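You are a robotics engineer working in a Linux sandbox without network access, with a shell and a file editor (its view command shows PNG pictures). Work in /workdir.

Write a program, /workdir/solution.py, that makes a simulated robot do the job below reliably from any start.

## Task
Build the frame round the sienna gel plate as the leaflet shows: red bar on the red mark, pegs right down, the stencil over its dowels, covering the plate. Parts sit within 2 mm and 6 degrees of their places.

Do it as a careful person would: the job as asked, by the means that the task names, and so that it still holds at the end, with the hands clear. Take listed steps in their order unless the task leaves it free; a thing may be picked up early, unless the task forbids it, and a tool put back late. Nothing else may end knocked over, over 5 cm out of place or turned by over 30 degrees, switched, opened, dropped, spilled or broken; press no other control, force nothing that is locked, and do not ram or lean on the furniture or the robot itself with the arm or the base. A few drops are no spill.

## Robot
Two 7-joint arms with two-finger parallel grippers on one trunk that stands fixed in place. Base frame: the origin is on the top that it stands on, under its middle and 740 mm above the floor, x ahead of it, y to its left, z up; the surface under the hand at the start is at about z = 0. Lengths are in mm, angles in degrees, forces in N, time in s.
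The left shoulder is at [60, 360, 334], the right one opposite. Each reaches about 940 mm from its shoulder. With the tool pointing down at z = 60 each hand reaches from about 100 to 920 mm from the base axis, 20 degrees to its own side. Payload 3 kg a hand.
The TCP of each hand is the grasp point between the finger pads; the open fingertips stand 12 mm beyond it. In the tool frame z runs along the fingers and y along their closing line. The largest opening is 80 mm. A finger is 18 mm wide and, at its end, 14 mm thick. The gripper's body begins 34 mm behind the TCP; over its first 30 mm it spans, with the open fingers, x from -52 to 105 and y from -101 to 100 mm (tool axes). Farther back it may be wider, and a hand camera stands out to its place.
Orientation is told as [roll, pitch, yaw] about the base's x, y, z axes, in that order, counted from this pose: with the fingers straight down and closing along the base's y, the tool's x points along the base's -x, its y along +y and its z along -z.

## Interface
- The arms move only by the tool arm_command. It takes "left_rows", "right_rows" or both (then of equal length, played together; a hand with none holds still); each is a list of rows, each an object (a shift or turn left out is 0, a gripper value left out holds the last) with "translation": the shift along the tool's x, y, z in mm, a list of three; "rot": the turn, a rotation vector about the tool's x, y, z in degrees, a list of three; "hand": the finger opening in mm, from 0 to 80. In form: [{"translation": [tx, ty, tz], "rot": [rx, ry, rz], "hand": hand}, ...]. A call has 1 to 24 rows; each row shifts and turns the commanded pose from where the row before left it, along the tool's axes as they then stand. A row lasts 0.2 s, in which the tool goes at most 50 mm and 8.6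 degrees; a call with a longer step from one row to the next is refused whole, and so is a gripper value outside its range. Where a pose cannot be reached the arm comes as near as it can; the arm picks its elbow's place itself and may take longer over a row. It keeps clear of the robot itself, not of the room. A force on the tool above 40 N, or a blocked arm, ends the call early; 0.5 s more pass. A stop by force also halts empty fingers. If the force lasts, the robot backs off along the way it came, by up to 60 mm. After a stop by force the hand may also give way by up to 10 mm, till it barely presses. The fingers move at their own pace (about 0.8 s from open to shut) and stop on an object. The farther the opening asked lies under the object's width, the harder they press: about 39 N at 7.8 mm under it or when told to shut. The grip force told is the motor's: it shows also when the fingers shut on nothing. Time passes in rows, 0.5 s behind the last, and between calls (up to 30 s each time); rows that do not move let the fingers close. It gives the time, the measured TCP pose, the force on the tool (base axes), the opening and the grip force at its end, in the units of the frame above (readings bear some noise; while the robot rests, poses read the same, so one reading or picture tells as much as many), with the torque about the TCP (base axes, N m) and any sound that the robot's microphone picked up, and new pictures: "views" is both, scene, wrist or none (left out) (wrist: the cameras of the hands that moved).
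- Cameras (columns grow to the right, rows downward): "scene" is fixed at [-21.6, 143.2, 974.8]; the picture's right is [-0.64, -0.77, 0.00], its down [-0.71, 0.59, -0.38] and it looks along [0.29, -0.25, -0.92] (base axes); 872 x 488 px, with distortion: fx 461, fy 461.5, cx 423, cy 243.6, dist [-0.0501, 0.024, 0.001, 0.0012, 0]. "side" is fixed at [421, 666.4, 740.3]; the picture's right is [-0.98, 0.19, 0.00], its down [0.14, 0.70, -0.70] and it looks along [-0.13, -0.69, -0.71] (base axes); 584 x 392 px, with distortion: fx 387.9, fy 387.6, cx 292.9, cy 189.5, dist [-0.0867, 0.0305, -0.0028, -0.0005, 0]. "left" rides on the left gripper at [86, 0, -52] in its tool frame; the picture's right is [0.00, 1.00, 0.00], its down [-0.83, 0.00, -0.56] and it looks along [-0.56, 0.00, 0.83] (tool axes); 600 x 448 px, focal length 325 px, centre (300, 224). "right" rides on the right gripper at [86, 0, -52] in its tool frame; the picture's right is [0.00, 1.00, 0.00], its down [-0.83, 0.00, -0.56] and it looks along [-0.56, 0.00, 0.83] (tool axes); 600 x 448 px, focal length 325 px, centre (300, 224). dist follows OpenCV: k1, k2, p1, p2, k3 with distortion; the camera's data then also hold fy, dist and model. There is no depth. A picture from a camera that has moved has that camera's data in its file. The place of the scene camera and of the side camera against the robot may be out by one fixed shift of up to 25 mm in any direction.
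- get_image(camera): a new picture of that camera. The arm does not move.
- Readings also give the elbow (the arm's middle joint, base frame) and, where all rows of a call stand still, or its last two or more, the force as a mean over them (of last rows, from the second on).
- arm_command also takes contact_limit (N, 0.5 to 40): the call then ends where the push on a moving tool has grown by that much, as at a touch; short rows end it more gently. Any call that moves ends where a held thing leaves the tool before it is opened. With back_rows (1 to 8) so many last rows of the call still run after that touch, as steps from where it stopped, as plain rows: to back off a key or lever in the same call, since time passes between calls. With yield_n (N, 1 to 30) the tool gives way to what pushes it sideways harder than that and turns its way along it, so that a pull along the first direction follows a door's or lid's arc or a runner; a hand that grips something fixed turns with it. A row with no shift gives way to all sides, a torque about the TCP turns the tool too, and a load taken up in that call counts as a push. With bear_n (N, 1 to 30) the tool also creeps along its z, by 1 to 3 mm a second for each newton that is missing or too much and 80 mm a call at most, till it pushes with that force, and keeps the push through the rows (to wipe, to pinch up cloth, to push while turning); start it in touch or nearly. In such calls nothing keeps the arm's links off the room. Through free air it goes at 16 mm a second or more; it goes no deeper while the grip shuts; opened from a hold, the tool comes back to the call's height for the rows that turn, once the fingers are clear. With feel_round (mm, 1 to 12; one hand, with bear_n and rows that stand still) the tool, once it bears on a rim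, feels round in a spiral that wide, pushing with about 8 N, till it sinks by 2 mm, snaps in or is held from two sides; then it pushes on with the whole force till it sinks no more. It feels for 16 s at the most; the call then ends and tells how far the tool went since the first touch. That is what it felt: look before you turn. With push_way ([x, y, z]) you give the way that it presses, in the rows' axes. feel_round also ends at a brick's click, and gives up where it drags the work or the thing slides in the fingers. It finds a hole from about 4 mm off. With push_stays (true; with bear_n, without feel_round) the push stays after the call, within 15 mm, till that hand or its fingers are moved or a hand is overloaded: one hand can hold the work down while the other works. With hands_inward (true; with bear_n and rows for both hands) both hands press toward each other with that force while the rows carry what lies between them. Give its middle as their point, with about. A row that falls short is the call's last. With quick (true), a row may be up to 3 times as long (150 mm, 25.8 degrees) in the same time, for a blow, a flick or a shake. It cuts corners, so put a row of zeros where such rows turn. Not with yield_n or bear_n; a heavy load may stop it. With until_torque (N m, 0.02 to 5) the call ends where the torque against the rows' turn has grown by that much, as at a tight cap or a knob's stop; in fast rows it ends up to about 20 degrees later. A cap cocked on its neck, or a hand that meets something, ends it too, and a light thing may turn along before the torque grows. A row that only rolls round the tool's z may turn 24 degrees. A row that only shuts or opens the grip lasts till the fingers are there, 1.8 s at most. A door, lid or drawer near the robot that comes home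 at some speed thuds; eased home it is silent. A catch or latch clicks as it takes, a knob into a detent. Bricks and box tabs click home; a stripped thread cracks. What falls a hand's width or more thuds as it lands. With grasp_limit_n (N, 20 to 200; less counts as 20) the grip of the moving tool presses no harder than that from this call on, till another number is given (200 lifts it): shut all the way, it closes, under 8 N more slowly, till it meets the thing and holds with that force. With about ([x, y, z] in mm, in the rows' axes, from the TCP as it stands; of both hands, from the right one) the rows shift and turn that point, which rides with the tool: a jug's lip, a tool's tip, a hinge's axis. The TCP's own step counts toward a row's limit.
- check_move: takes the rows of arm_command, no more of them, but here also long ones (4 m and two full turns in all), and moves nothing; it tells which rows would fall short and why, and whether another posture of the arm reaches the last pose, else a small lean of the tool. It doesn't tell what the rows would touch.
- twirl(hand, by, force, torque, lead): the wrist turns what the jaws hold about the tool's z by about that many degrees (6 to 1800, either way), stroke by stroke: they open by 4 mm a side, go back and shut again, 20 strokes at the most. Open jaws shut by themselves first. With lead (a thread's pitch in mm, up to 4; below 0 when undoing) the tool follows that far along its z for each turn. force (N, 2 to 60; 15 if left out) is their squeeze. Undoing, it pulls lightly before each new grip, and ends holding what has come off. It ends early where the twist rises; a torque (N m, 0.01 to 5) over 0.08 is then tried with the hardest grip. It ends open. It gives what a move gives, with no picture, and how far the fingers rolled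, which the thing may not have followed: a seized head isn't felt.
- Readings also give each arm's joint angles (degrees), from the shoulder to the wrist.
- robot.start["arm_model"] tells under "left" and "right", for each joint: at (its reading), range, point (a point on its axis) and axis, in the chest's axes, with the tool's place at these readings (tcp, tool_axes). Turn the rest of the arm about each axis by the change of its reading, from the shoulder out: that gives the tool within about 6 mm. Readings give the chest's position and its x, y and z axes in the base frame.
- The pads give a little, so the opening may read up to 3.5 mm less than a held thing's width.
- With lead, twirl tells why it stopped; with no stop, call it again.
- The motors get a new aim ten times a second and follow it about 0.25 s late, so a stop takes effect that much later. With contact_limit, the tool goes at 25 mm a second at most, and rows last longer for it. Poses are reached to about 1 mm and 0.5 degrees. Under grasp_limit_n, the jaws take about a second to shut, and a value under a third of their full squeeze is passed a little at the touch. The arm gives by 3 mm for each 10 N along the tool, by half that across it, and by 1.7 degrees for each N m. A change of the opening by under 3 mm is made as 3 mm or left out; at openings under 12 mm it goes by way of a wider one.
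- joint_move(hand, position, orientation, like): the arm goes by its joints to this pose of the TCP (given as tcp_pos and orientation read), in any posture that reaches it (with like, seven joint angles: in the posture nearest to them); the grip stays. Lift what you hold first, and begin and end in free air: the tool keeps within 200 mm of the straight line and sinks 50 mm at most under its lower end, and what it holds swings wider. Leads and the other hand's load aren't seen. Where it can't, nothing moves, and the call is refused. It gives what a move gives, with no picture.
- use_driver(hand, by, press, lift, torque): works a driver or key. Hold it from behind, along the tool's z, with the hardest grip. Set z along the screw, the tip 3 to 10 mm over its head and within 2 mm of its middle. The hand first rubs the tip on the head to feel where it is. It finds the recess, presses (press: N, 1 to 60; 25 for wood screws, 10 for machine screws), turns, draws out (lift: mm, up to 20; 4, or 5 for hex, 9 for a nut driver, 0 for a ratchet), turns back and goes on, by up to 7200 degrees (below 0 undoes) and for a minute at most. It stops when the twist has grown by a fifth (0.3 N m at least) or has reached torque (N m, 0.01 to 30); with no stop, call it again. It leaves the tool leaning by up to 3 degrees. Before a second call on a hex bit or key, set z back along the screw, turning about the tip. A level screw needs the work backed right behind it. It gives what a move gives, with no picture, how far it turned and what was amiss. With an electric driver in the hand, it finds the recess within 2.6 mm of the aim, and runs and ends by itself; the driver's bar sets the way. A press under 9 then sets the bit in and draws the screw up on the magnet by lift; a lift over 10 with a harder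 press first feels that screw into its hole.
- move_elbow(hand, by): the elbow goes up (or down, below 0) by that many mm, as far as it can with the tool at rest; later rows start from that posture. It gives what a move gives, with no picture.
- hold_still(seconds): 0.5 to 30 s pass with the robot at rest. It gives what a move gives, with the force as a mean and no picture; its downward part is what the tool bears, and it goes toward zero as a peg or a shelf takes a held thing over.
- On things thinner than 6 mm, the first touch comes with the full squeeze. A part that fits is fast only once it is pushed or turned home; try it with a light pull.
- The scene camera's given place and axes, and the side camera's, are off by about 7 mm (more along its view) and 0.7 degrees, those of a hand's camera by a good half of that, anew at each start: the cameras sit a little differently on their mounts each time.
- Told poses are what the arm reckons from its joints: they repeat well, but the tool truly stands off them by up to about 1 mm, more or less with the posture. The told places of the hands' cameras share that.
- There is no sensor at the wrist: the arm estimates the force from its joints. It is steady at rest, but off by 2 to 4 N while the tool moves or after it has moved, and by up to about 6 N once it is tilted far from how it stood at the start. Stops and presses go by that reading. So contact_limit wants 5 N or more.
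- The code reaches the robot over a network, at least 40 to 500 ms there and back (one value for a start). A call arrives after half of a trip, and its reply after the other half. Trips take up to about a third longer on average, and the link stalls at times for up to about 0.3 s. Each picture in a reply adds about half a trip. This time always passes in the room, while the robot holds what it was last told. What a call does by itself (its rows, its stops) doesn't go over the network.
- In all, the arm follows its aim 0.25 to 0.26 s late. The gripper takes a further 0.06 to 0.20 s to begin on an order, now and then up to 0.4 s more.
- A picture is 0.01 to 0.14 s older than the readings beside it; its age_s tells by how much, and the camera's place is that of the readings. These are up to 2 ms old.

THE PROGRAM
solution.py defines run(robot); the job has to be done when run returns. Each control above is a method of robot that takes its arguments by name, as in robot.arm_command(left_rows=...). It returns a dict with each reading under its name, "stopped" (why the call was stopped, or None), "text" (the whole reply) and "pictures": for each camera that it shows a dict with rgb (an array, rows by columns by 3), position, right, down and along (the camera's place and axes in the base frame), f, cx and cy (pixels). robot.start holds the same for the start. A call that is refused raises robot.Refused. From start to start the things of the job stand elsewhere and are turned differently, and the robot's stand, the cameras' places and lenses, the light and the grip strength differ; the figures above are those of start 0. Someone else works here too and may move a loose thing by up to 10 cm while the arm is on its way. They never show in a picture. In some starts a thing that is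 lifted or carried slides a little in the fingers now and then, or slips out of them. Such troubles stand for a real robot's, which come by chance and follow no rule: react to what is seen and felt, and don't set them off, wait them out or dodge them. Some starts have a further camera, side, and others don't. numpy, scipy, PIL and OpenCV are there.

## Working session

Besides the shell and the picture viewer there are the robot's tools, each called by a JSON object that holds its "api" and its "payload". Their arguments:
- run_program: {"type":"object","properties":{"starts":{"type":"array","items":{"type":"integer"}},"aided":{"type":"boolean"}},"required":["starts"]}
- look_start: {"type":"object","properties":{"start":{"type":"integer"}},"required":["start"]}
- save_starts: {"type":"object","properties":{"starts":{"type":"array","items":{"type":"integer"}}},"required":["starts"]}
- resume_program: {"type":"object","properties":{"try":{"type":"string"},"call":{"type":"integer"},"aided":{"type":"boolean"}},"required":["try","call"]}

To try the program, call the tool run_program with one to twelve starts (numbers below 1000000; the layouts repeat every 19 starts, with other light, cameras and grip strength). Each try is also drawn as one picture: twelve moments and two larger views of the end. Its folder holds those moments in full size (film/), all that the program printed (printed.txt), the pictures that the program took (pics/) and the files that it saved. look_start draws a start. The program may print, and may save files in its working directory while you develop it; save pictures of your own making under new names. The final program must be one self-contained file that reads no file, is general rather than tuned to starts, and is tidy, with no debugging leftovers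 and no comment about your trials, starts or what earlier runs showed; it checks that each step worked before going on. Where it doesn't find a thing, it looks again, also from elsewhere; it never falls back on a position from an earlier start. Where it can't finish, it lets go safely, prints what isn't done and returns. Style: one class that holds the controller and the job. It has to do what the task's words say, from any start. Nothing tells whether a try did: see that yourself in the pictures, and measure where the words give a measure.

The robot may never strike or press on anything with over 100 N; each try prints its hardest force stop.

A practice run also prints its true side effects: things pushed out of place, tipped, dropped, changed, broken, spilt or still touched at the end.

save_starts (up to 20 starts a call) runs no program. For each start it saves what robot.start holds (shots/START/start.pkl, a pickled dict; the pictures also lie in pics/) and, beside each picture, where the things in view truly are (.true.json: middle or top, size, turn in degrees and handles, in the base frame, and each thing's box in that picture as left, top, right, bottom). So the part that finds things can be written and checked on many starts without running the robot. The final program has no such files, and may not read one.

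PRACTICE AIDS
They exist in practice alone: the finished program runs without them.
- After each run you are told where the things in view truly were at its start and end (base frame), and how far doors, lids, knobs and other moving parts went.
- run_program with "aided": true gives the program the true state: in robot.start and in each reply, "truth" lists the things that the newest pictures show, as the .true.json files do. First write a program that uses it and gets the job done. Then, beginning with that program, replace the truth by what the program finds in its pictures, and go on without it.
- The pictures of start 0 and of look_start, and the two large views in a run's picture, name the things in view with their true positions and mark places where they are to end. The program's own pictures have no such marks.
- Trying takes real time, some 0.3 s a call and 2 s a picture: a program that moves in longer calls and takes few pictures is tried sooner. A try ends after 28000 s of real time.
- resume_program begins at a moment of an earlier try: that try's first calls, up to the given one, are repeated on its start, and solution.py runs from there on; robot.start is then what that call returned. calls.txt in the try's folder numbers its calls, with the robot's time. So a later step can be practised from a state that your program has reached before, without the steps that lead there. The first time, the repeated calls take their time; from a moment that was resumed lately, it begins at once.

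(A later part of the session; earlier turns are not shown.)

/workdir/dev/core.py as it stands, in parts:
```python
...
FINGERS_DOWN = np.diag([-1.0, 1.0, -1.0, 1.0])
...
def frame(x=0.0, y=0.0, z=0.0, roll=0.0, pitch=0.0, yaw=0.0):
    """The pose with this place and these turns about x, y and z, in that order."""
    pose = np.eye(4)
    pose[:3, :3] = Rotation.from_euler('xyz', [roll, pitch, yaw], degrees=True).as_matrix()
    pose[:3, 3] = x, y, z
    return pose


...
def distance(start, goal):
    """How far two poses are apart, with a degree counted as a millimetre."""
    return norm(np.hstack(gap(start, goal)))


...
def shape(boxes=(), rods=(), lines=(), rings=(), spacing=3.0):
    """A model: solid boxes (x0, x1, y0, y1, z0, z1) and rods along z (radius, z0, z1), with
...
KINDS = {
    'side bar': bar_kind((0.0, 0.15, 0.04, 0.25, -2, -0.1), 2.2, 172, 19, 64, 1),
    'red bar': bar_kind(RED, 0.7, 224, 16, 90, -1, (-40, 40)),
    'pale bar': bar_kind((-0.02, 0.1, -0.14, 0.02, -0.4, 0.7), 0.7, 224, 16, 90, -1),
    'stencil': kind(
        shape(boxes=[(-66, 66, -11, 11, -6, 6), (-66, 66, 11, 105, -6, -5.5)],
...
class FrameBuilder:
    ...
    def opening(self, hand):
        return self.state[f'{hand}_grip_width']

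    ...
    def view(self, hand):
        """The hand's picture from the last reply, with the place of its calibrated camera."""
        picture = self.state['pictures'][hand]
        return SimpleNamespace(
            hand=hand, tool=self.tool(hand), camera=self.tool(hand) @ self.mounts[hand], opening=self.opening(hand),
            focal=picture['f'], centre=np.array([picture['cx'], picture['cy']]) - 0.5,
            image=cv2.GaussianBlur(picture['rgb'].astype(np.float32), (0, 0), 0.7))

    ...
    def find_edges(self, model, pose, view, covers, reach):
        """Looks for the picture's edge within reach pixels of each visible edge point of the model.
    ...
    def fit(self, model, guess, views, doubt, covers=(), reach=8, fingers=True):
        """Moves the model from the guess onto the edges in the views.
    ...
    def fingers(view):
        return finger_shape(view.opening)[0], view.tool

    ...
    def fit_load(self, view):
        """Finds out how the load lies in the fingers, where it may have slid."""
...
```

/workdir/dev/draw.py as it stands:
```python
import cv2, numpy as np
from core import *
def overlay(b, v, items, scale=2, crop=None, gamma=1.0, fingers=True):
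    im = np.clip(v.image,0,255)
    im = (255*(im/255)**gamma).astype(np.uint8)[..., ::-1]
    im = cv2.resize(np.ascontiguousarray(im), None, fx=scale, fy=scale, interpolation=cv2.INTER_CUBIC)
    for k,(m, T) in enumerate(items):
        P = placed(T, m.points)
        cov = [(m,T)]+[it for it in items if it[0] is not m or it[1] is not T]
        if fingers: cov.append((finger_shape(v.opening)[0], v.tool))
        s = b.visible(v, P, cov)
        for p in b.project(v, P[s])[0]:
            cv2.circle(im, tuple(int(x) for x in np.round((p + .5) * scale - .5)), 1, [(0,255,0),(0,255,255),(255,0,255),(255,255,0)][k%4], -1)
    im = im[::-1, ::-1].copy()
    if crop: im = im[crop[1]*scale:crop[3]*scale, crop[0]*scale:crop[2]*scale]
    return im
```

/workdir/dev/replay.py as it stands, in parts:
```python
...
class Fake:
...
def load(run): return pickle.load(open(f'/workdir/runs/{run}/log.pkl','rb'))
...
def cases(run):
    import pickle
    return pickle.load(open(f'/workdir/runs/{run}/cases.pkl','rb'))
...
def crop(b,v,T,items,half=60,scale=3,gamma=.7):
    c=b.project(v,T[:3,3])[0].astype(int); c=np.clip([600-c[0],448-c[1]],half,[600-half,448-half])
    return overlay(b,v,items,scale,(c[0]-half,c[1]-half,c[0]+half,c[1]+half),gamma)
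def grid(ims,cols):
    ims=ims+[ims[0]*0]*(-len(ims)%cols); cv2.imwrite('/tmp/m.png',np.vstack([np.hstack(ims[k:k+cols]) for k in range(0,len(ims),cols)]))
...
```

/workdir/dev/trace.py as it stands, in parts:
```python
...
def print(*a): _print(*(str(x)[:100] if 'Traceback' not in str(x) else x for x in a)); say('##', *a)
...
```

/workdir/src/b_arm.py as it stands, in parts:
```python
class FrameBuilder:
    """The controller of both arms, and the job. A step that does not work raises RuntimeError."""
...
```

```bash
cd /workdir && cat dev/replay.py dev/t_rod.py dev/rec.py dev/trace.py dev/build.py dev/sum.sh; ls runs | sed 's/_start.*//' | sort | uniq -c | tail -20; ls runs/042_start51 runs/042_start51/pics | head -30; df -h . | tail -1
```

```text
"""Replays a logged run through the current code up to a call, to get the builder's state."""
import sys,pickle; sys.path.insert(0,'/workdir/dev')
from core import *
from draw import overlay
np.set_printoptions(precision=2, suppress=True, linewidth=150)
class Stop(Exception): pass
class Fake:
    class Refused(Exception): pass
    def __init__(s,log,upto): s.log=log; s.start=log[0][2]; s.i=0; s.upto=upto
    def __getattr__(s,name):
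        def call(**kw):
            if s.i>=s.upto: raise Stop()
            s.i+=1; assert s.log[s.i][0]==name,(s.i,name,s.log[s.i][0]); return s.log[s.i][2]
        return call
def load(run): return pickle.load(open(f'/workdir/runs/{run}/log.pkl','rb'))
def calibrated(log):
    f=Fake(log,10**6); b=FrameBuilder(f); b.find_base()
    for h in HANDS: b.calibrate(b.other(h))
    return b
def view_at(b,log,i):
    b.state=log[i][2]; return b.view(next(h for h in HANDS if h in b.state['pictures']))
def cases(run):
    import pickle
    return pickle.load(open(f'/workdir/runs/{run}/cases.pkl','rb'))
def builder(run,i,log=None,cs=None):
    """builder in the state of the last recorded case at or before call i"""
    log=log or load(run); cs=cs or cases(run); b=FrameBuilder(Fake(log,0))
    c=[c for c in cs if c[1]<=i]; vars(b).update(__import__('copy').deepcopy((c or cs)[-1 if c else 0][2])); b.state=log[i][2]; return b
def crop(b,v,T,items,half=60,scale=3,gamma=.7):
    c=b.project(v,T[:3,3])[0].astype(int); c=np.clip([600-c[0],448-c[1]],half,[600-half,448-half])
    return overlay(b,v,items,scale,(c[0]-half,c[1]-half,c[0]+half,c[1]+half),gamma)
def grid(ims,cols):
    ims=ims+[ims[0]*0]*(-len(ims)%cols); cv2.imwrite('/tmp/m.png',np.vstack([np.hstack(ims[k:k+cols]) for k in range(0,len(ims),cols)]))
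def true_pose(t):
    if 'dowel' in t['name'] and 45<t['tilt']<135: return frame(*t['centre'],pitch=90,yaw=t['yaw']+90)
    return frame(*t['centre'])
from replay import *
ims=[]
for run,i in (('042_start54',288),('042_start54',153),('042_start54',359),('042_start51',129),('042_start54',197),('042_start54',242)):
    log=load(run); b=builder(run,i,log); v=view_at(b,log,i); m=KINDS[b.load.kind]; e=v.tool@b.load.pose
    near = [(0, 0, 0), (0, 3, 0), (0, 6, 0), (4, 0, 0), (-4, 0, 0), (0, 1, 5), (0, 1, -5), (0, 1, 11), (0, 1, -11)]
    F=[b.fit(m, v.tool@frame(x,0,z,pitch=p)@b.load.pose,[v],(0.5,0.5,1.5,0.7,0.7,1),reach=6) for x,z,p in near]
    print(run,i,' '.join('%.2f'%f[1] for f in F))
    ims+= [crop(b,v,e,[],55,3),crop(b,v,e,[(m,e)],55,3)]
grid(ims,4)


import pickle, traceback, time
class Recorder:
    def __init__(s, robot):
        s.r = robot; s.start = robot.start; s.Refused = robot.Refused; s.log = [('start', {}, robot.start)]
    def __getattr__(s, name):
        def call(**kw):
            out = getattr(s.r, name)(**kw)
            s.log.append((name, kw, out))
            if out.get('stopped'): say('## [stop]', len(s.log) - 1, out['stopped'][:110])
            return out
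        return call
def run(robot):
    np.set_printoptions(precision=2, suppress=True, linewidth=150)
    rec = Recorder(robot); t = time.process_time()
    try: dev_main(rec)
    except Exception: print(traceback.format_exc())
    finally:
        pickle.dump(rec.log, open('log.pkl', 'wb')); print('cpu %.0f s' % (time.process_time() - t))

import functools, sys, copy
OUT = open('trace.txt', 'w'); CASES = []
def say(*a): OUT.write(" ".join(map(str, a)) + "\n"); OUT.flush()
def P(T): return '(%.1f %.1f %.1f|z %.2f %.2f %.2f|x%.0f)' % (*T[:3, 3], *T[:3, 2], heading(T[:3, 0]))
def V(v): return '[%s]' % ' '.join('%.1f' % x for x in v)
def tilt(T): return np.degrees(np.arccos(min(1, abs(T[2, 2]))))
def name_of(m): return next((k for k, v in KINDS.items() if v is m), 'base' if len(m.points) > 500 else 'fingers')
def wrap(name, after):
    f = getattr(FrameBuilder, name)
    @functools.wraps(f)
    def g(self, *a, **k):
        if name in ('fit_load', 'measure', 'grasp', 'take', 'survey', 'plan'):
            CASES.append((name, len(self.robot.log) - 1, copy.deepcopy({k: v for k, v in vars(self).items() if k not in ('robot', 'state')}), copy.deepcopy([x for x in a[:2] if not hasattr(x, 'image') and not isinstance(x, list)])))
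        r = f(self, *a, **k); caller = sys._getframe(1).f_code.co_name
        t = after(self, r, caller, *a, **k)
        if t: say('%4d %4.0fs %s: %s' % (len(self.robot.log) - 1, self.state['time_s'], name, t))
        return r
    setattr(FrameBuilder, name, g)
def truths(self, kind, pose, limit=1.6):
    c = [t for t in self.state.get('truth', []) if kind.split()[0] in t['name'] and 'tilt' in t]
    mid = placed(pose, (0, 47, 0) if kind == 'stencil' else (0, 0, 0))
    t = min(c, key=lambda t: norm(np.array(t['centre']) - mid), default=None)
    if not t: return ''
    tt = min(t['tilt'], 180 - t['tilt']); e = mid - t['centre']
    return ' ERR%s t%.0f/%s%s' % (V(e), tilt(pose), tt, ' !!' if np.abs(e).max() > limit or abs(tt - tilt(pose)) > 2.6 else '')
def on_fit(self, r, caller, model, guess, *a, **k):
    d = np.hstack(gap(guess, r[0]))
    if caller in ('hand_over', 'grasp') or caller in ('track_base', 'seat') and (r[1] < .6 or norm(d[:3]) > 2):
        return '%s %s q%.2f %s%s' % (caller, name_of(model), r[1], V(d), ' !!' if r[1] < .45 else '')
wrap('fit', on_fit)
wrap('fit_load', lambda s, r, c, v: '%s held %s w%.1f%s' % (s.load.kind, P(s.load.pose), v.opening, truths(s, s.load.kind, r[1])))
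FITS = []
wrap('fit_loose', lambda s, r, c, m, g, *a: c in ('look_again', '<listcomp>') and FITS.append((r[1], 'q%.2f %s%s' % (r[1], P(r[0]), truths(s, name_of(m), r[0], 2)))))
def flush(s, *a, **k):
    t = FITS and 'hover %s' % max(FITS)[1]; FITS.clear(); return t
wrap('look_again', lambda s, r, c, h, part, spread: '%s %s q%.2f%s' % (part.kind, P(part.pose), (max(FITS)[0], FITS.clear())[0], truths(s, part.kind, part.pose, 2.2)))
wrap('refit_widely', lambda s, r, c, m, p, q, v: c == 'look_again' and r[1] > q and 'q%.2f->%.2f %s !!' % (q, r[1], P(r[0])))
wrap('nudge', lambda s, r, c, h, slot, seat, side, b: c == 'confirm' and '%s %s side %d !!' % (h, slot.kind, side))
wrap('take', lambda *a, **k: None)
wrap('note_parts', lambda s, r, c, v, *a: ' '.join('%s%.2f(%.0f,%.0f,%.0f)' % (p.kind[:4], p.merit, *p.pose[:3, 3]) for p in s.parts))
wrap('reaches', lambda s, r, c, h, g: not r and '%s NO %s %s' % (h, ' '.join(P(x) for x in g), s.robot.log[-1][2]['text'][:140].replace('\n', ' ')))
wrap('plan', lambda s, r, c, p, *a: '%s %s -> ' % (p.kind, P(p.pose)) + ('%s cost %.1f open %d grip %s put %s%s' % (r.hand, r.cost, r.width + r.spare, P(r.grip), P(r.put), ' !!' * int(r.cost > 4)) if r else 'none !!'))
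wrap('grasp', lambda s, r, c, h, *a: '%s w%.1f f%.0f held %s' % (h, s.opening(h), s.state[h + '_grip_force'], P(s.load.pose)))
wrap('push_down', lambda s, r, c, h, g, *a: 'short %.1f off %s%s' % (r, V(gap(g, s.tool(h))[0]), ' !!' * int(r > 1.2)))
wrap('measure', lambda s, r, c, h, slot: r and '%s err mean %s max %.1f base %s%s%s' % (slot.kind, V(r[1].mean(0)), np.abs(r[1]).max(), V(s.base[:3, 3]), truths(s, slot.kind, r[0]), ' !!' * int(np.abs(r[1]).max() > 1.6)))
wrap('ways_round', lambda s, r, c, h, g: r[0] and ' '.join(V(x) for x in r[0]))
wrap('in_reach', lambda s, r, c, h, w: c == '<genexpr>' and not r and 'via NO %s %s !!' % (h, s.robot.log[-1][2]['text'][:110].replace('\n', ' ')))
wrap('recover', lambda s, r, c: flush(s) or 'done')
_print = print
def print(*a): _print(*(str(x)[:100] if 'Traceback' not in str(x) else x for x in a)); say('##', *a)
def dev_main(robot):
    try: FrameBuilder(robot).build()
    finally:
        L = [r for n, k, r in robot.log if 'right_elbow' in r]; y = min(r['right_elbow'][1] for r in L); j = max(r[h + '_joint angles'][3] for r in L for h in HANDS)
        say('elbow y %.0f j4 %.0f joint_moves %d%s' % (y, j, sum(n == 'joint_move' for n, k, r in robot.log), ' !!' * int(y < -470 or j > 168)))
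        pickle.dump(CASES, open('cases.pkl', 'wb'))
import sys,glob
mode=sys.argv[1]
s=''.join(open(f).read() for f in sorted(glob.glob('/workdir/src/*.py')))
open('/workdir/dev/core.py','w').write(s)
if mode=='dev': s+=''.join(open(f).read() for f in ['/workdir/dev/rec.py']+sys.argv[2:])
else: s+=open('/workdir/dev/final.py').read()
compile(s,'solution.py','exec')
open('/workdir/solution.py','w').write(s); print(len(s.split('\n')),'lines')
#!/bin/bash
# anomalies of a run:  dev/sum.sh 026
for d in /workdir/runs/$1_*; do echo "== $(basename $d)"; grep '!!\|^##' $d/trace.txt | grep -v "cpu\|frame is built" | cut -c1-${2:-170}; done
      1 024
      3 025
      4 026
      4 027
      6 028
      6 029
      6 030
      4 031
      4 032
      1 033
      1 034
      1 035
      1 036
      1 037
      1 038
      6 039
      1 040
      1 041
     12 042
      1 043
runs/042_start51:
calls.txt
cases.pkl
film
film.png
log.pkl
pics
printed.txt
solution.py
trace.txt

runs/042_start51/pics:
000_left.json
000_left.png
000_right.json
000_right.png
000_scene.json
000_scene.png
000_side.json
000_side.png
005_right.json
005_right.png
008_right.json
008_right.png
013_left.json
013_left.png
019_right.json
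019_right.png
025_left.json
025_left.png
/dev/vda        252G  8.1G   74G  10% /
```

```bash
cd /workdir && cat src/b_arm.py
```

```text
class FrameBuilder:
    """The controller of both arms, and the job. A step that does not work raises RuntimeError."""

    def __init__(self, robot):
        self.robot = robot
        self.state = robot.start
        self.mounts = {hand: frame(*CAMERA_PLACE, -CAMERA_LEAN, 0, 90) for hand in HANDS}
        self.casts = {hand: (0.18, -0.31) for hand in HANDS}
        self.base = None
        self.base_lost = False
        self.slots = [SimpleNamespace(kind=name, pose=pose, filled=False, done=False) for name, pose in STEPS]
        self.parts = []
        self.mistaken = []
        self.tried = []
        self.last_seen = {}
        self.load = None

    # ------------------------------------------------------------------ moving the arms

    def tool(self, hand):
        return frame(*self.state[f'{hand}_tcp_pos'], *self.state[f'{hand}_orientation']) @ FINGERS_DOWN

    def opening(self, hand):
        return self.state[f'{hand}_grip_width']

    def force(self, hand):
        return np.array(self.state.get(f'{hand}_mean force', self.state[f'{hand}_force']))

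    @staticmethod
    def other(hand):
        return 'left' if hand == 'right' else 'right'

    @staticmethod
    def rows(start, goals, step, turn):
        """Rows of at most step mm and turn degrees that lead from start through the goals."""
        rows = []
        for goal in goals:
            shift, twist = gap(start, goal)
            count = int(np.ceil(max(norm(shift) / step, norm(twist) / turn, 1)))
            for _ in range(count):
                rows.append({'translation': (shift @ start[:3, :3] / count).tolist(),
                             'rot': (twist @ start[:3, :3] / count).tolist()})
                start = nudged(start, shift / count, twist / count)
        return rows

    def play(self, hand, rows, look=False, **options):
        """Plays the rows; with look, ends at rest with a picture. Gives why it stopped, or None."""
        rows = rows + [{}] * (3 if look else 0)
        for first in range(0, len(rows), 24):
            views = {'views': 'wrist'} if look and first + 24 >= len(rows) else {}
            self.state = self.robot.arm_command(**{f'{hand}_rows': rows[first:first + 24]}, **views, **options)
            if self.state['stopped']:
                break
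        return self.state['stopped']

    def move(self, hand, goals, step=45, turn=8, opening=None, **options):
        """Goes through the goals on straight lines; being stopped on the way is a failure."""
        rows = self.rows(self.tool(hand), goals, step, turn)
        if opening is not None:
            rows[0]['hand'] = float(opening)
        stopped = self.play(hand, rows, **options)
        if stopped:
            raise RuntimeError(stopped)

    def rise(self, hand, height, step=10, **options):
        self.move(hand, [raised(self.tool(hand), height)], step, **options)

    def set_fingers(self, hand, opening):
        self.play(hand, [{'hand': float(opening)}])

    @staticmethod
    def wrist_yaw(hand, pose):
        """The tool's yaw and the middle of the range that the wrist allows for it at that place."""
        middle = heading(pose[:2, 3] - [60, 360 * HANDS[hand]]) - 45 * HANDS[hand]
        return wrapped(heading(pose[:3, 1]) - 90, middle), middle

    @staticmethod
    def arm_span(hand, pose):
        """The line from the shoulder to the wrist."""
        return pose[:3, 3] - 220 * pose[:3, 2] - [60, 360 * HANDS[hand], 334]

    def route(self, hand, start, goal, height, count=8, via=()):
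        """Poses that lead up to this height, across by the via points and down.

        They turn the way that the wrist can, and keep away from the shoulder lest the elbow swing out."""
        first, last = (raised(pose, max(0, height - pose[2, 3])) for pose in (start, goal))
        spin = (self.wrist_yaw(hand, goal)[0] - self.wrist_yaw(hand, start)[0]) * UP
        shift, lean = gap(first, nudged(last, turn=-spin))
        corners = np.array([first[:2, 3], *via, last[:2, 3]])
        marks = np.r_[0, np.cumsum(norm(np.diff(corners, axis=0), axis=1) + 0.01)]
        least = min(400, *(norm(self.arm_span(hand, pose)) for pose in (first, last)))
        way = []
        for t in np.union1d(np.linspace(0, 1, count + 1), marks / marks[-1]):
            pose = nudged(nudged(first, shift * t, lean * t), turn=spin * t)
            pose[:2, 3] = [np.interp(t * marks[-1], marks, values) for values in corners.T]
            span = self.arm_span(hand, pose)
            pose[:2, 3] += unit(span[:2]) * max(0, np.sqrt(max(0, least ** 2 - span[2] ** 2)) - norm(span[:2]))
            way.append(pose)
        return [*way, goal]

    def ways_round(self, hand, goal):
        """The best few sets of via points that carry a rod round the frame, where a finger can still get at it."""
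        start, end = (placed(inv(self.base), (pose @ self.load.pose)[:3, 3])[:2] for pose in (self.tool(hand), goal))
        corners = list(product((-115, 125), (-150, 150)))
        gates = [(np.where(end[0] > 0, 125, -115), end[1]), (end[0], 150 * np.sign(end[1]))]
        vias = [[*turns, *gate] for count in range(3) for turns in permutations(corners, count)
                for gate in ([], gates[:1], gates[1:])]

        def risk(via):
            stops = np.array([start, *via, end])
            return sum(norm(b - a) * (1 + 12 * (np.abs(np.linspace(a, b, 40)) < (88, 114)).all(1).mean())
                       for a, b in zip(stops, stops[1:]))
        offset = (goal - goal @ self.load.pose)[:2, 3]
        return [[placed(self.base, (x, y, 0))[:2] + offset for x, y in via] for via in sorted(vias, key=risk)[:5]]

    def holds(self, hand):
        return self.load is not None and self.load.hand == hand

    def clear_route(self, hand, goal, via=()):
        """A route to above the goal that passes over all that is known to stand in the way; a load stays low."""
        points, lowest = hand_points(80), 120
        if self.holds(hand):
            points, lowest = np.vstack([hand_points(20), placed(self.load.pose, KINDS[self.load.kind].points)]), 54
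        heights = self.relief(self.obstacles(), 8)
        for height in range(lowest, 250, 6):
            way = self.route(hand, self.tool(hand), goal, height, 40, via)
            if all(self.clearance(heights, pose, points) > 8 for pose in way[2:-3]):
                break
        return self.route(hand, self.tool(hand), goal, height, 6, via)[:-1]

    def travel(self, hand, goal, opening=None, look=False):
        """Goes up, across and down to the goal. Where that leans far over it goes in stages, minding the elbow."""
        step = 25 if self.holds(hand) else 45
        vias = self.ways_round(hand, goal) if self.holds(hand) and KINDS[self.load.kind].rods else []
        via = next((via for via in vias if self.in_reach(hand, self.clear_route(hand, goal, via))), ())
        for via in (via, (), ()):
            way = self.clear_route(hand, goal, via)
            for stage in [[pose] for pose in way] if goal[2, 2] > -0.8 else [way]:
                self.move(hand, stage, step, opening=opening)
                if self.near_wall(hand):
                    self.lift_elbow(hand)
            if self.at(hand, way[-1]):
                self.move(hand, [goal], step, look=look)
                break
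        if not self.at(hand, goal):
            raise RuntimeError(f'the {hand} arm did not get where it was sent')

    def at(self, hand, pose):
        shift, turn = gap(self.tool(hand), pose)
        return norm(shift) < 12 and norm(turn) < 5

    def wound_up(self, hand):
        """Whether the shoulder has turned so far that the elbow would sink outward from here on."""
        return abs(self.state[f'{hand}_joint angles'][0]) > 110

    def middle(self):
        """The y of the work's middle, roughly."""
        return 0 if self.base is None else round(self.base[1, 3], -1)

    def near_wall(self, hand):
        """Whether the elbow has swung out toward the wall on the right of the work."""
        return self.state[f'{hand}_elbow'][1] < self.middle() - 420

    def lift_elbow(self, hand):
        with suppress(self.robot.Refused):
            self.state = self.robot.move_elbow(hand=hand, by=300)

    def go_by_joints(self, hand, goal):
        """Goes to the goal in a plain posture, with the elbow up."""
        angles = Rotation.from_matrix((goal @ FINGERS_DOWN)[:3, :3]).as_euler('xyz', degrees=True)
        posture = [float(heading(self.arm_span(hand, goal))), -15, 0, 135, 0, 60, 0]
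        if self.wound_up(hand) or self.near_wall(hand) or abs(self.state[f'{hand}_elbow'][1]) > 480:
            self.lift_elbow(hand)
        with suppress(self.robot.Refused):
            self.state = self.robot.joint_move(hand=hand, position=goal[:3, 3].tolist(), orientation=angles.tolist(),
                                               like=posture)
        if not self.at(hand, goal):
            self.travel(hand, goal)

    def park(self, hand):
        """Takes the hand up and aside."""
        goal = tool_pose((480, self.middle() + 490 * HANDS[hand], 330), 20 * HANDS[hand])
        if not self.at(hand, goal):
            high = raised(self.tool(hand), max(0, 230 - self.tool(hand)[2, 3]))
            self.move(hand, [high, frame(y=-high[1, 3] * (high[1, 3] * HANDS[hand] < 0)) @ high])
            self.go_by_joints(hand, goal)

    def use(self, hand):
        """Clears the table for this hand."""
        self.park(self.other(hand))

    def in_reach(self, hand, way):
        """Whether the robot says that the hand can go straight through these poses."""
        rows = self.rows(self.tool(hand), way, 2000, 180)
        try:
            return 'every row is in reach' in self.robot.check_move(**{f'{hand}_rows': rows})['text']
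        except self.robot.Refused:
            return False

    def reaches(self, hand, goals):
        """Clears the table for the hand. Gives whether it can then travel from one of these goals to the next."""
        self.use(hand)
        legs = zip([self.tool(hand), *goals], goals)
        return self.in_reach(hand, [pose for start, goal in legs for pose in self.route(hand, start, goal, 100, 6)])
```

```bash
cd /workdir && cat > dev/mk_rods.py <<'EOF'
from replay import *
import glob,os,copy
out=[]
for d in sorted(glob.glob('/workdir/runs/0[34]*')):
    run=os.path.basename(d)
    if not os.path.exists(d+'/cases.pkl') or not os.path.exists(d+'/log.pkl'): continue
    try: log=load(run); cs=cases(run)
    except Exception as e: print(run,e); continue
    n=0
    for name,i,st,a in cs:
        if name!='fit_load' or st['load'] is None or st['load'].kind not in('peg','dowel'): continue
        s=log[i][2]
        if 'truth' not in s: continue
        hand=st['load'].hand
        if hand not in s['pictures']: continue
        s2={k:v for k,v in s.items() if k not in('pictures','truth','text')}
        pic=dict(s['pictures'][hand]); s2['pictures']={hand:pic}
        tool=frame(*s[f'{hand}_tcp_pos'],*s[f'{hand}_orientation'])@FINGERS_DOWN
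        c=[t for t in s['truth'] if st['load'].kind in t['name'] and 'tilt' in t]
        t=min(c,key=lambda t:norm(np.array(t['centre'])-tool[:3,3]),default=None)
        out.append(dict(run=run,i=i,state=s2,load=st['load'],mounts=st['mounts'],truth=t)); n+=1
    print(run,n,end='; ')
pickle.dump(out,open('/tmp/rods.pkl','wb'))
print(len(out)); print(out[-1]['truth']); print(out[-3]['truth'])
EOF
cd dev && python mk_rods.py; ls -la /tmp/rods.pkl
```

```text
030_start11 6; 030_start13 6; 030_start14 6; 030_start15 8; 030_start17 6; 030_start7 7; 031_start19 0; 031_start22 0; 031_start33 6; 031_start35 0; 032_start19 0; 032_start22 6; 032_start33 3; 032_start35 4; 033_start19 0; 034_start19 0; 035_start19 0; 036_start33 4; 037_start35 0; 038_start35 0; 039_start38 7; 039_start39 6; 039_start40 6; 039_start41 6; 039_start42 6; 039_start43 6; 040_start38 1; 041_start38 0; 042_start44 6; 042_start46 6; 042_start47 6; 042_start48 6; 042_start49 6; 042_start50 6; 042_start51 7; 042_start52 6; 042_start53 6; 042_start54 12; 042_start56 9; 042_start64 7; 043_start56 2; 185
{'name': 'register dowel', 'centre': [385.0, 49.0, 67.0], 'size': [12.0, 12.0, 36.0], 'yaw': 169.0, 'tilt': 0, 'foot_top_z': [49.0, 85.0]}
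{'name': 'register dowel', 'centre': [384.0, 48.0, 64.0], 'size': [12.0, 12.0, 36.0], 'yaw': 34.0, 'tilt': 180, 'foot_top_z': [46.0, 82.0]}
-rw-r--r-- 1 agent agent 149599843 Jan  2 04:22 /tmp/rods.pkl
```

```bash
cd /workdir/dev && cat > t_rod2.py <<'EOF'
from replay import *
R=pickle.load(open('/tmp/rods.pkl','rb'))
def setup(r):
    b=FrameBuilder(Fake([('start',{},r['state'])],0)); b.mounts=dict(r['mounts']); b.load=SimpleNamespace(**vars(r['load'])); return b,b.view(r['load'].hand)
def tilt(T): return np.degrees(np.arccos(min(1,abs(T[2,2]))))
def evaluate(show=1.5):
    rows=[]
    for k,r in enumerate(R):
        b,v=setup(r); t=r['truth']; tt=min(t['tilt'],180-t['tilt']); e=v.tool@b.load.pose
        try: m,p=b.fit_load(v)
        except RuntimeError as x: print(k,r['run'],r['i'],b.load.kind,'RAISED true tilt',tt,'exp %.1f'%tilt(e),'off',e[:3,3]-t['centre'],'w',v.opening); continue
        rows.append((b.load.kind=='peg',tt,tilt(p),tilt(e),*(p[:3,3]-t['centre'])))
        if abs(tt-tilt(p))>show or np.abs(p[:3,3]-t['centre']).max()>1.9: print(k,r['run'],r['i'],b.load.kind,'true tilt',tt,'est %.1f exp %.1f'%(tilt(p),tilt(e)),'err',p[:3,3]-t['centre'],'grip %.0f'%tilt(b.load.pose))
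    A=np.array(rows)
    for kind in (1,0):
        a=A[A[:,0]==kind]; print(len(a),'tilt err rms %.2f'%np.sqrt(((a[:,1]-a[:,2])**2).mean()),'pos mean',a[:,4:].mean(0),'sd',a[:,4:].std(0), 'true tilts',np.unique(a[:,1],return_counts=True))
if __name__=='__main__': evaluate()
EOF
time python t_rod2.py
```

```text
3 030_start11 231 peg true tilt 2 est 0.4 exp 0.2 err [ 0.27  1.29 -1.08] grip 1
21 030_start15 287 peg true tilt 43 est 44.6 exp 44.9 err [0.1  0.23 0.63] grip 82
22 030_start15 300 peg true tilt 2 est 0.2 exp 0.3 err [-0.18  0.68 -0.87] grip 0
28 030_start17 205 peg true tilt 2 est 0.2 exp 0.1 err [ 0.81  0.5  -0.02] grip 15
41 031_start33 609 peg RAISED true tilt 35 exp 45.1 off [ 0.18 -0.55 -0.08] w 6.3
43 031_start33 666 peg true tilt 35 est 45.2 exp 45.1 err [ 0.38 -4.55 -3.73] grip 90
44 031_start33 679 peg true tilt 11 est 0.4 exp 0.4 err [-0.25  1.37 -5.36] grip 0
53 032_start33 426 peg true tilt 1 est 0.3 exp 0.0 err [-2.02 -0.4  -0.79] grip 15
56 032_start35 392 peg true tilt 36 est 34.2 exp 45.2 err [0.62 2.74 0.25] grip 79
57 032_start35 405 peg true tilt 2 est 0.1 exp 0.0 err [-0.71  0.06 -1.29] grip 0
58 036_start33 25 peg true tilt 35 est 40.1 exp 45.2 err [-0.9  -0.17  0.93] grip 85
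59 036_start33 41 peg true tilt 10 est 0.2 exp 0.1 err [ 2.05  7.77 -5.56] grip 0
62 039_start38 129 peg true tilt 1 est 5.4 exp 0.3 err [0.66 3.38 1.35] grip 5
63 039_start38 131 peg true tilt 5 est 0.5 exp 0.5 err [0.94 3.94 1.51] grip 5
64 039_start38 166 peg true tilt 2 est 0.2 exp 0.2 err [1.41 2.04 1.  ] grip 0
65 039_start38 197 peg true tilt 1 est 0.5 exp 0.3 err [1.   2.21 0.78] grip 1
67 039_start38 280 dowel true tilt 0 est 0.2 exp 0.0 err [ 0.6  -2.29  0.92] grip 1
70 039_start39 172 peg true tilt 2 est 0.4 exp 0.1 err [-0.21  0.02 -0.14] grip 0
75 039_start40 151 peg true tilt 0 est 0.1 exp 0.1 err [0.12 2.34 0.85] grip 0
77 039_start40 228 peg true tilt 1 est 0.2 exp 0.3 err [0.97 2.08 0.51] grip 0
78 039_start40 265 peg true tilt 2 est 0.2 exp 0.2 err [0.55 1.68 0.19] grip 0
82 039_start41 166 peg true tilt 3 est 0.5 exp 0.2 err [-0.15  0.19 -0.12] grip 0
96 039_start43 243 peg true tilt 2 est 0.2 exp 0.1 err [ 0.37  0.82 -0.19] grip 0
97 039_start43 282 dowel true tilt 0 est 0.3 exp 0.2 err [ 0.17  3.07 -0.94] grip 0
106 042_start46 140 peg true tilt 1 est 0.2 exp 0.0 err [1.4  2.26 1.23] grip 0
112 042_start47 147 peg true tilt 2 est 0.3 exp 0.2 err [ 0.93  2.04 -0.02] grip 0
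114 042_start47 220 peg true tilt 1 est 0.2 exp 0.3 err [0.44 2.23 0.34] grip 0
126 042_start49 208 peg true tilt 1 est 0.5 exp 0.4 err [1.36 2.07 0.49] grip 0
131 042_start50 166 peg true tilt 2 est 0.4 exp 0.3 err [-0.2  -0.29  0.05] grip 0
136 042_start51 129 peg true tilt 8 est 11.1 exp 0.0 err [-0.47 -1.11 -0.85] grip 11
137 042_start51 131 peg true tilt 4 est 0.4 exp 0.2 err [-0.9  -1.43 -1.17] grip 11
139 042_start51 246 peg true tilt 1 est 0.2 exp 0.0 err [0.41 2.   0.41] grip 1
144 042_start52 165 peg true tilt 2 est 0.4 exp 0.3 err [ 0.18  0.2  -0.63] grip 0
149 042_start53 203 peg true tilt 1 est 0.2 exp 0.1 err [0.96 1.91 0.64] grip 0
155 042_start54 153 peg RAISED true tilt 7 exp 0.1 off [1.45 0.64 0.54] w 14.4
158 042_start54 288 peg true tilt 1 est 11.0 exp 0.2 err [2.88 0.8  0.03] grip 51
159 042_start54 290 peg true tilt 11 est 0.4 exp 0.4 err [ 3.42  0.52 -0.56] grip 51
160 042_start54 359 peg RAISED true tilt 33 exp 45.4 off [ 0.2   3.99 -1.46] w 6.4
161 042_start54 401 peg true tilt 42 est 44.3 exp 44.7 err [ 0.33  0.34 -0.49] grip 82
162 042_start54 416 peg true tilt 2 est 0.3 exp 0.2 err [-0.05  0.54 -0.75] grip 0
163 042_start54 452 peg true tilt 43 est 44.7 exp 44.9 err [ 0.02 -0.01  0.76] grip 82
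170 042_start56 287 peg true tilt 1 est 0.4 exp 0.1 err [-4.98 -2.24 -1.22] grip 0
175 042_start56 441 dowel true tilt 1 est 0.3 exp 0.3 err [-2.28 -0.81 -1.1 ] grip 1
125 tilt err rms 2.39 pos mean [ 0.18  0.68 -0.14] sd [0.93 1.19 0.96] true tilts (array([ 0.,  1.,  2.,  3.,  4.,  5.,  8., 10., 11., 35., 36., 40., 42., 43.]), array([17, 79, 14,  1,  1,  1,  1,  2,  2,  2,  1,  1,  1,  2]))
57 tilt err rms 0.42 pos mean [ 0.02 -0.2  -0.05] sd [0.57 0.79 0.47] true tilts (array([ 0.,  1., 45.]), array([31, 21,  5]))
real	0m9.724s
user	0m9.761s
sys	0m0.124s
```

```bash
cd /workdir/dev && cat > t_rod3.py <<'EOF'
from t_rod2 import *
ims=[]
for k in map(int,sys.argv[1:]):
    r=R[k]; b,v=setup(r); e=v.tool@b.load.pose; m=KINDS[b.load.kind]
    try: p=b.fit_load(v)[1]
    except RuntimeError: p=e
    ims+=[crop(b,v,e,[],55,3,.8),crop(b,v,e,[(m,p)],55,3,.8)]
grid(ims,4)
EOF
python t_rod3.py 3 136 137 155 62 63
```

```text
(no output)
```

View /tmp/m.png

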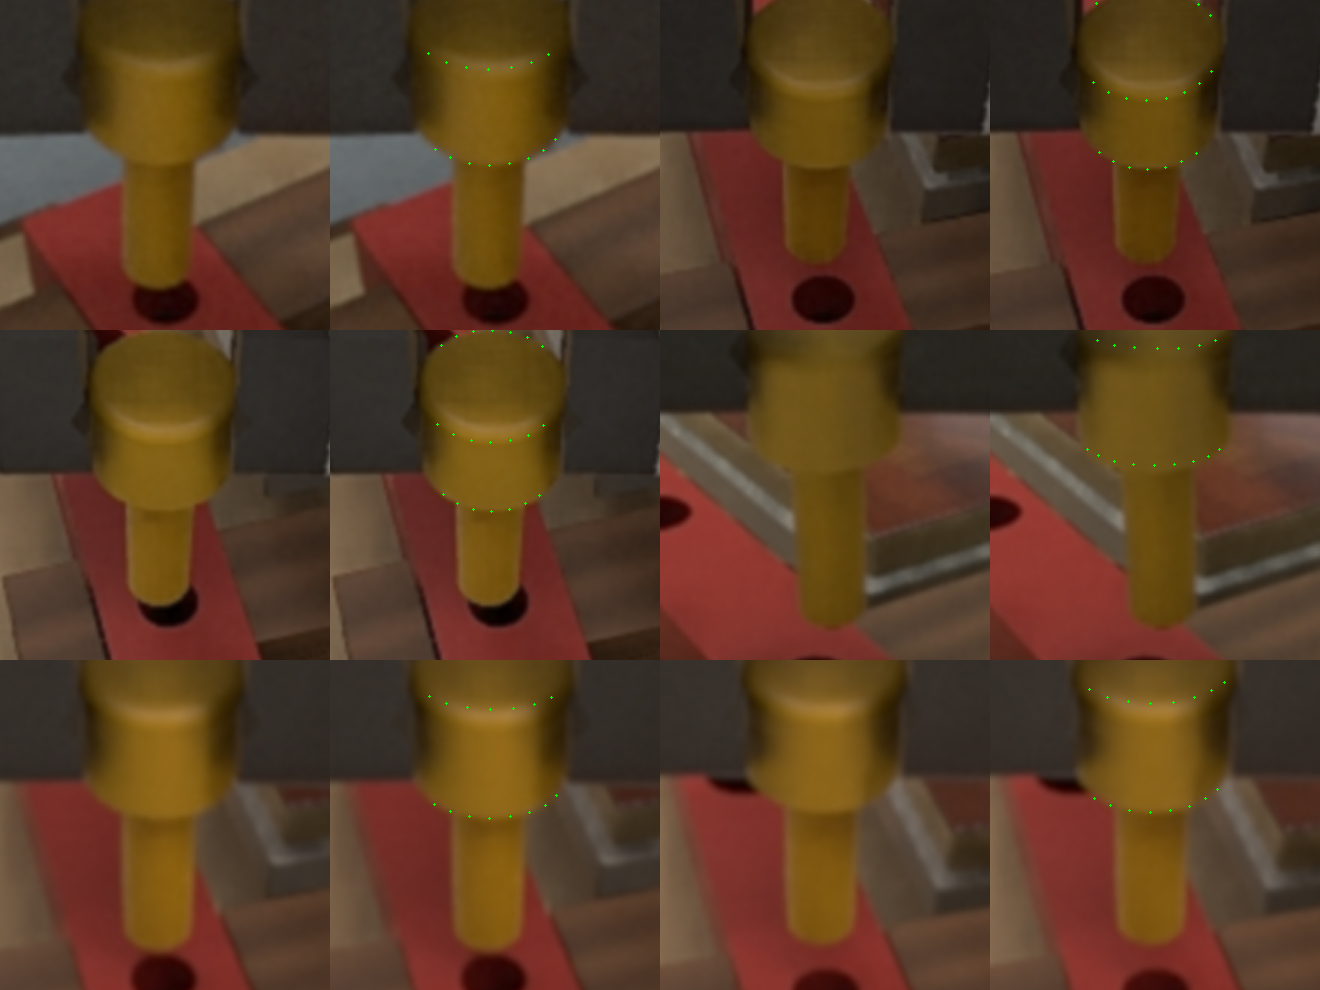

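```bash
cd /workdir/dev && grep -n "\.points\|\.solids\|\.rods" ../src/d_find.py ../src/e_plan.py | cut -c1-170; cat > t_rod4.py <<'EOF'
from t_rod2 import *
import core
P=KINDS['peg']; print([r['truth']['size'] for r in R if r['load'].kind=='peg'][0])
# residual of each ring after a head-only fit, in normal cases
res={}
for r in R:
    if r['load'].kind!='peg' or r['truth']['tilt']>1: continue
    b,v=setup(r); e=v.tool@b.load.pose
    if tilt(b.load.pose)>2: continue
    p=b.fit_load(v)[1]
    for name,ring in dict(top=(0,0,17.4,7.6),low=(0,0,6.5,7.6),tip=(0,0,-16.7,3.8)).items():
        m=shape(rods=[(7.8,6.8,17.1),(3.8,-16.7,6.8)],rings=[ring])
        E=b.find_edges(m,p,v,[b.fingers(v)],4); E=E[E[:,8]==0]
        if len(E)==0: continue
        # shift along the peg's axis that explains the offsets
        s=E[:,2:5]@p[:3,2]; w=np.clip(E[:,1]/20-.15,0,1)*(np.abs(s)>1)
        if w.sum()>1: res.setdefault(name,[]).append((np.median((E[:,0]/s)[w>0]),len(E),np.median(E[:,1])))
for k,a in res.items(): a=np.array(a); print(k,len(a),'dz median %.2f sd %.2f'%(np.median(a[:,0]),a[:,0].std()),np.percentile(a[:,0],[5,25,75,95]),'n',a[:,1].mean(),'contrast',np.percentile(a[:,2],[5,50]))
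EOF
python t_rod4.py
```

```text
../src/d_find.py:53:        solids = [placed(pose, corners) for model, pose in things for corners in model.solids]
../src/d_find.py:94:            floors += [self.relief(others, margin) for margin in ((0,) if model.rods else (10, 50))]
../src/d_find.py:96:        for corners in [placed(pose, corners) for other, pose in fixed if other is model for corners in model.solids]:
../src/d_find.py:108:                    points = placed(pose, model.points)
../src/d_find.py:119:        if model.rods:
../src/d_find.py:128:        if model.rods or not 0.3 < quality < 0.66:
../src/d_find.py:146:        solids = [placed(pose, corners) for model, pose in pieces for corners in model.solids]
../src/d_find.py:147:        return SimpleNamespace(points=np.vstack([placed(pose, model.points) for model, pose in pieces]),
../src/d_find.py:218:            least = (0.25 if model.rods else 0.36) * (0.7 if doubtful else 1)
../src/d_find.py:233:        return norm(pose[:2, 3] - other[:2, 3]) < 22 if model.rods else offset[0] < 150 and norm(offset[1:]) < 17
../src/e_plan.py:35:        if model.rods and abs(pose[2, 2]) > 0.8:
../src/e_plan.py:39:        if model.rods:
../src/e_plan.py:65:        return held if KINDS[name].rods else squared(held, (0, 1, 0))
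../src/e_plan.py:114:        points = KINDS[part.kind].points
../src/e_plan.py:131:        top = placed(part.pose, KINDS[part.kind].points)[:, 2].max()
[16.0, 16.0, 35.0]
top 71 dz median -0.01 sd 0.04 [-0.1  -0.04 -0.    0.02] n 14.28169014084507 contrast [17.56 33.92]
low 71 dz median 0.16 sd 0.25 [-0.04  0.06  0.29  0.56] n 7.633802816901408 contrast [19.39 29.43]
tip 71 dz median 0.76 sd 0.52 [0.13 0.54 0.91 1.42] n 13.0 contrast [15.02 22.01]
```

```bash
cd /workdir/dev && cat > t_rod5.py <<'EOF'
from t_rod2 import *
import core,t_rod2
def set_peg(z,r=3.8):
    new=shape(rods=[(7.8,6.8,17.1),(3.8,z+0.2,6.8)],rings=[(0,0,17.4,7.6),(0,0,6.5,7.6),(0,0,z,r)])
    vars(KINDS['peg']).update(vars(new))
def variant(turn,pitches,pen=0.035,cap=.15):
    def fit_load(self, view):
        model, expected = KINDS[self.load.kind], view.tool @ self.load.pose
        near = [(0, 0, 0), (0, 3, 0), (0, 6, 0), (4, 0, 0), (-4, 0, 0), *((0,1,p*s) for p in pitches for s in (1,-1))]
        doubt = (0.5, 0.5, 1.5, turn, turn, 1)
        fits = [self.fit(model, view.tool @ frame(x, 0, z, pitch=pitch) @ self.load.pose, [view], doubt, reach=6) for x, z, pitch in near]
        pose, quality = max(fits, key=lambda fit: fit[1] - min(cap, pen * distance(expected, fit[0])))
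        self.q=quality
        if quality < 0.25 or self.opening(view.hand) < 4: raise RuntimeError('x')
        self.load.pose = inv(view.tool) @ pose
        return model, pose
    FrameBuilder.fit_load=fit_load
def signed(T,tool): 
    a=(inv(tool)@T)[:3,2]; return np.degrees(np.arctan2(a[0],-a[2]))
def table():
    D=[];out=[]
    for k,r in enumerate(R):
        if r['load'].kind!='peg': continue
        b,v=setup(r); t=r['truth']; tt=min(t['tilt'],180-t['tilt']); e=v.tool@b.load.pose
        try: p=b.fit_load(v)[1]
        except RuntimeError: out.append('%d:RAISED(%d)'%(k,tt)); continue
        if tt<=3 and abs(tilt(p)-tt)<2.5: D.append((tt,tilt(p),signed(p,v.tool)-signed(e,v.tool),b.q))
        else: out.append('%d:%d/%.1f q%.2f'%(k,tt,tilt(p),b.q))
    D=np.array(D); print(' n',len(D),'rms %.2f'%np.sqrt(((D[:,0]-D[:,1])**2).mean()),'signed mean %.2f sd %.2f'%(D[:,2].mean(),D[:,2].std()),'by truth',[round(D[D[:,0]==t,1].mean(),1) for t in (0,1,2)],'q',np.percentile(D[:,3],[0,5,50])); print('   ',' '.join(out))
if __name__=='__main__':
  for z in (-16.7,-16.3,-15.9):
    for turn in (0.7,2.5):
        set_peg(z); variant(turn,(5,11)); print(z,turn); table()
EOF
time python t_rod5.py
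```

```text
-16.7 0.7
 n 109 rms 0.85 signed mean 0.06 sd 0.16 by truth [np.float64(0.3), np.float64(0.3), np.float64(0.3)] q [0.39 0.52 0.65]
    21:43/40.1 q0.56 41:RAISED(35) 42:40/40.3 q0.67 43:35/34.1 q0.51 44:11/0.3 q0.43 56:RAISED(36) 58:RAISED(35) 59:10/11.2 q0.61 60:10/0.1 q0.49 63:5/0.4 q0.51 82:3/0.4 q0.48 136:8/11.0 q0.67 137:4/0.4 q0.68 155:7/5.0 q0.30 158:1/11.0 q0.58 159:11/0.4 q0.63 160:RAISED(33) 161:42/44.6 q0.26 163:43/40.1 q0.52
-16.7 2.5
 n 110 rms 0.81 signed mean 0.92 sd 0.80 by truth [np.float64(1.2), np.float64(1.5), np.float64(1.8)] q [0.42 0.59 0.73]
    21:43/43.2 q0.56 41:RAISED(35) 42:40/40.7 q0.69 43:35/45.1 q0.33 44:11/7.4 q0.51 56:RAISED(36) 58:RAISED(35) 59:10/12.0 q0.64 60:10/0.6 q0.50 63:5/1.7 q0.55 136:8/2.1 q0.56 137:4/2.2 q0.65 155:7/7.8 q0.60 158:1/6.2 q0.27 159:11/0.3 q0.71 160:33/44.1 q0.26 161:42/44.1 q0.29 163:43/32.4 q0.29
-16.3 0.7
 n 109 rms 0.83 signed mean 0.06 sd 0.14 by truth [np.float64(0.3), np.float64(0.3), np.float64(0.4)] q [0.38 0.53 0.7 ]
    21:43/39.8 q0.56 41:RAISED(35) 42:40/40.0 q0.64 43:35/34.1 q0.25 44:11/0.3 q0.44 56:RAISED(36) 58:RAISED(35) 59:10/11.1 q0.56 60:10/10.9 q0.71 63:5/0.5 q0.50 82:3/0.5 q0.49 136:8/11.1 q0.64 137:4/0.4 q0.66 155:RAISED(7) 158:1/11.0 q0.58 159:11/0.4 q0.63 160:RAISED(33) 161:RAISED(42) 163:43/39.8 q0.52
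-16.3 2.5
 n 110 rms 0.58 signed mean 0.36 sd 0.83 by truth [np.float64(0.9), np.float64(1.1), np.float64(1.6)] q [0.43 0.6  0.73]
    21:43/42.4 q0.53 41:RAISED(35) 42:40/39.9 q0.63 43:35/44.6 q0.31 44:11/8.1 q0.52 56:RAISED(36) 58:RAISED(35) 59:10/13.0 q0.64 60:10/0.7 q0.49 63:5/1.2 q0.54 136:8/2.4 q0.59 137:4/2.7 q0.64 155:7/7.2 q0.60 158:1/6.1 q0.27 159:11/0.3 q0.71 160:33/43.3 q0.29 161:42/43.6 q0.31 163:43/42.6 q0.55
-15.9 0.7
 n 109 rms 0.82 signed mean -0.04 sd 0.13 by truth [np.float64(0.2), np.float64(0.3), np.float64(0.4)] q [0.35 0.57 0.69]
    21:43/33.8 q0.39 41:RAISED(35) 42:40/39.9 q0.52 43:35/34.1 q0.36 44:11/0.4 q0.43 56:RAISED(36) 58:RAISED(35) 59:10/11.1 q0.57 60:10/11.2 q0.69 63:5/0.5 q0.52 82:3/0.5 q0.50 136:8/11.1 q0.65 137:4/0.4 q0.66 155:RAISED(7) 158:1/11.0 q0.58 159:11/0.4 q0.63 160:RAISED(33) 161:RAISED(42) 163:43/33.8 q0.36
-15.9 2.5
 n 110 rms 0.56 signed mean -0.23 sd 0.76 by truth [np.float64(0.6), np.float64(1.1), np.float64(1.7)] q [0.42 0.61 0.73]
    21:43/41.6 q0.53 41:RAISED(35) 42:40/39.1 q0.58 43:35/36.4 q0.65 44:11/1.2 q0.44 56:RAISED(36) 58:RAISED(35) 59:10/14.0 q0.66 60:10/11.5 q0.67 63:5/1.2 q0.53 136:8/2.2 q0.61 137:4/1.3 q0.62 155:7/6.2 q0.63 158:1/5.6 q0.31 159:11/0.3 q0.71 160:RAISED(33) 161:42/43.1 q0.31 163:43/42.6 q0.59
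real	0m40.908s
user	0m40.976s
sys	0m0.128s
```

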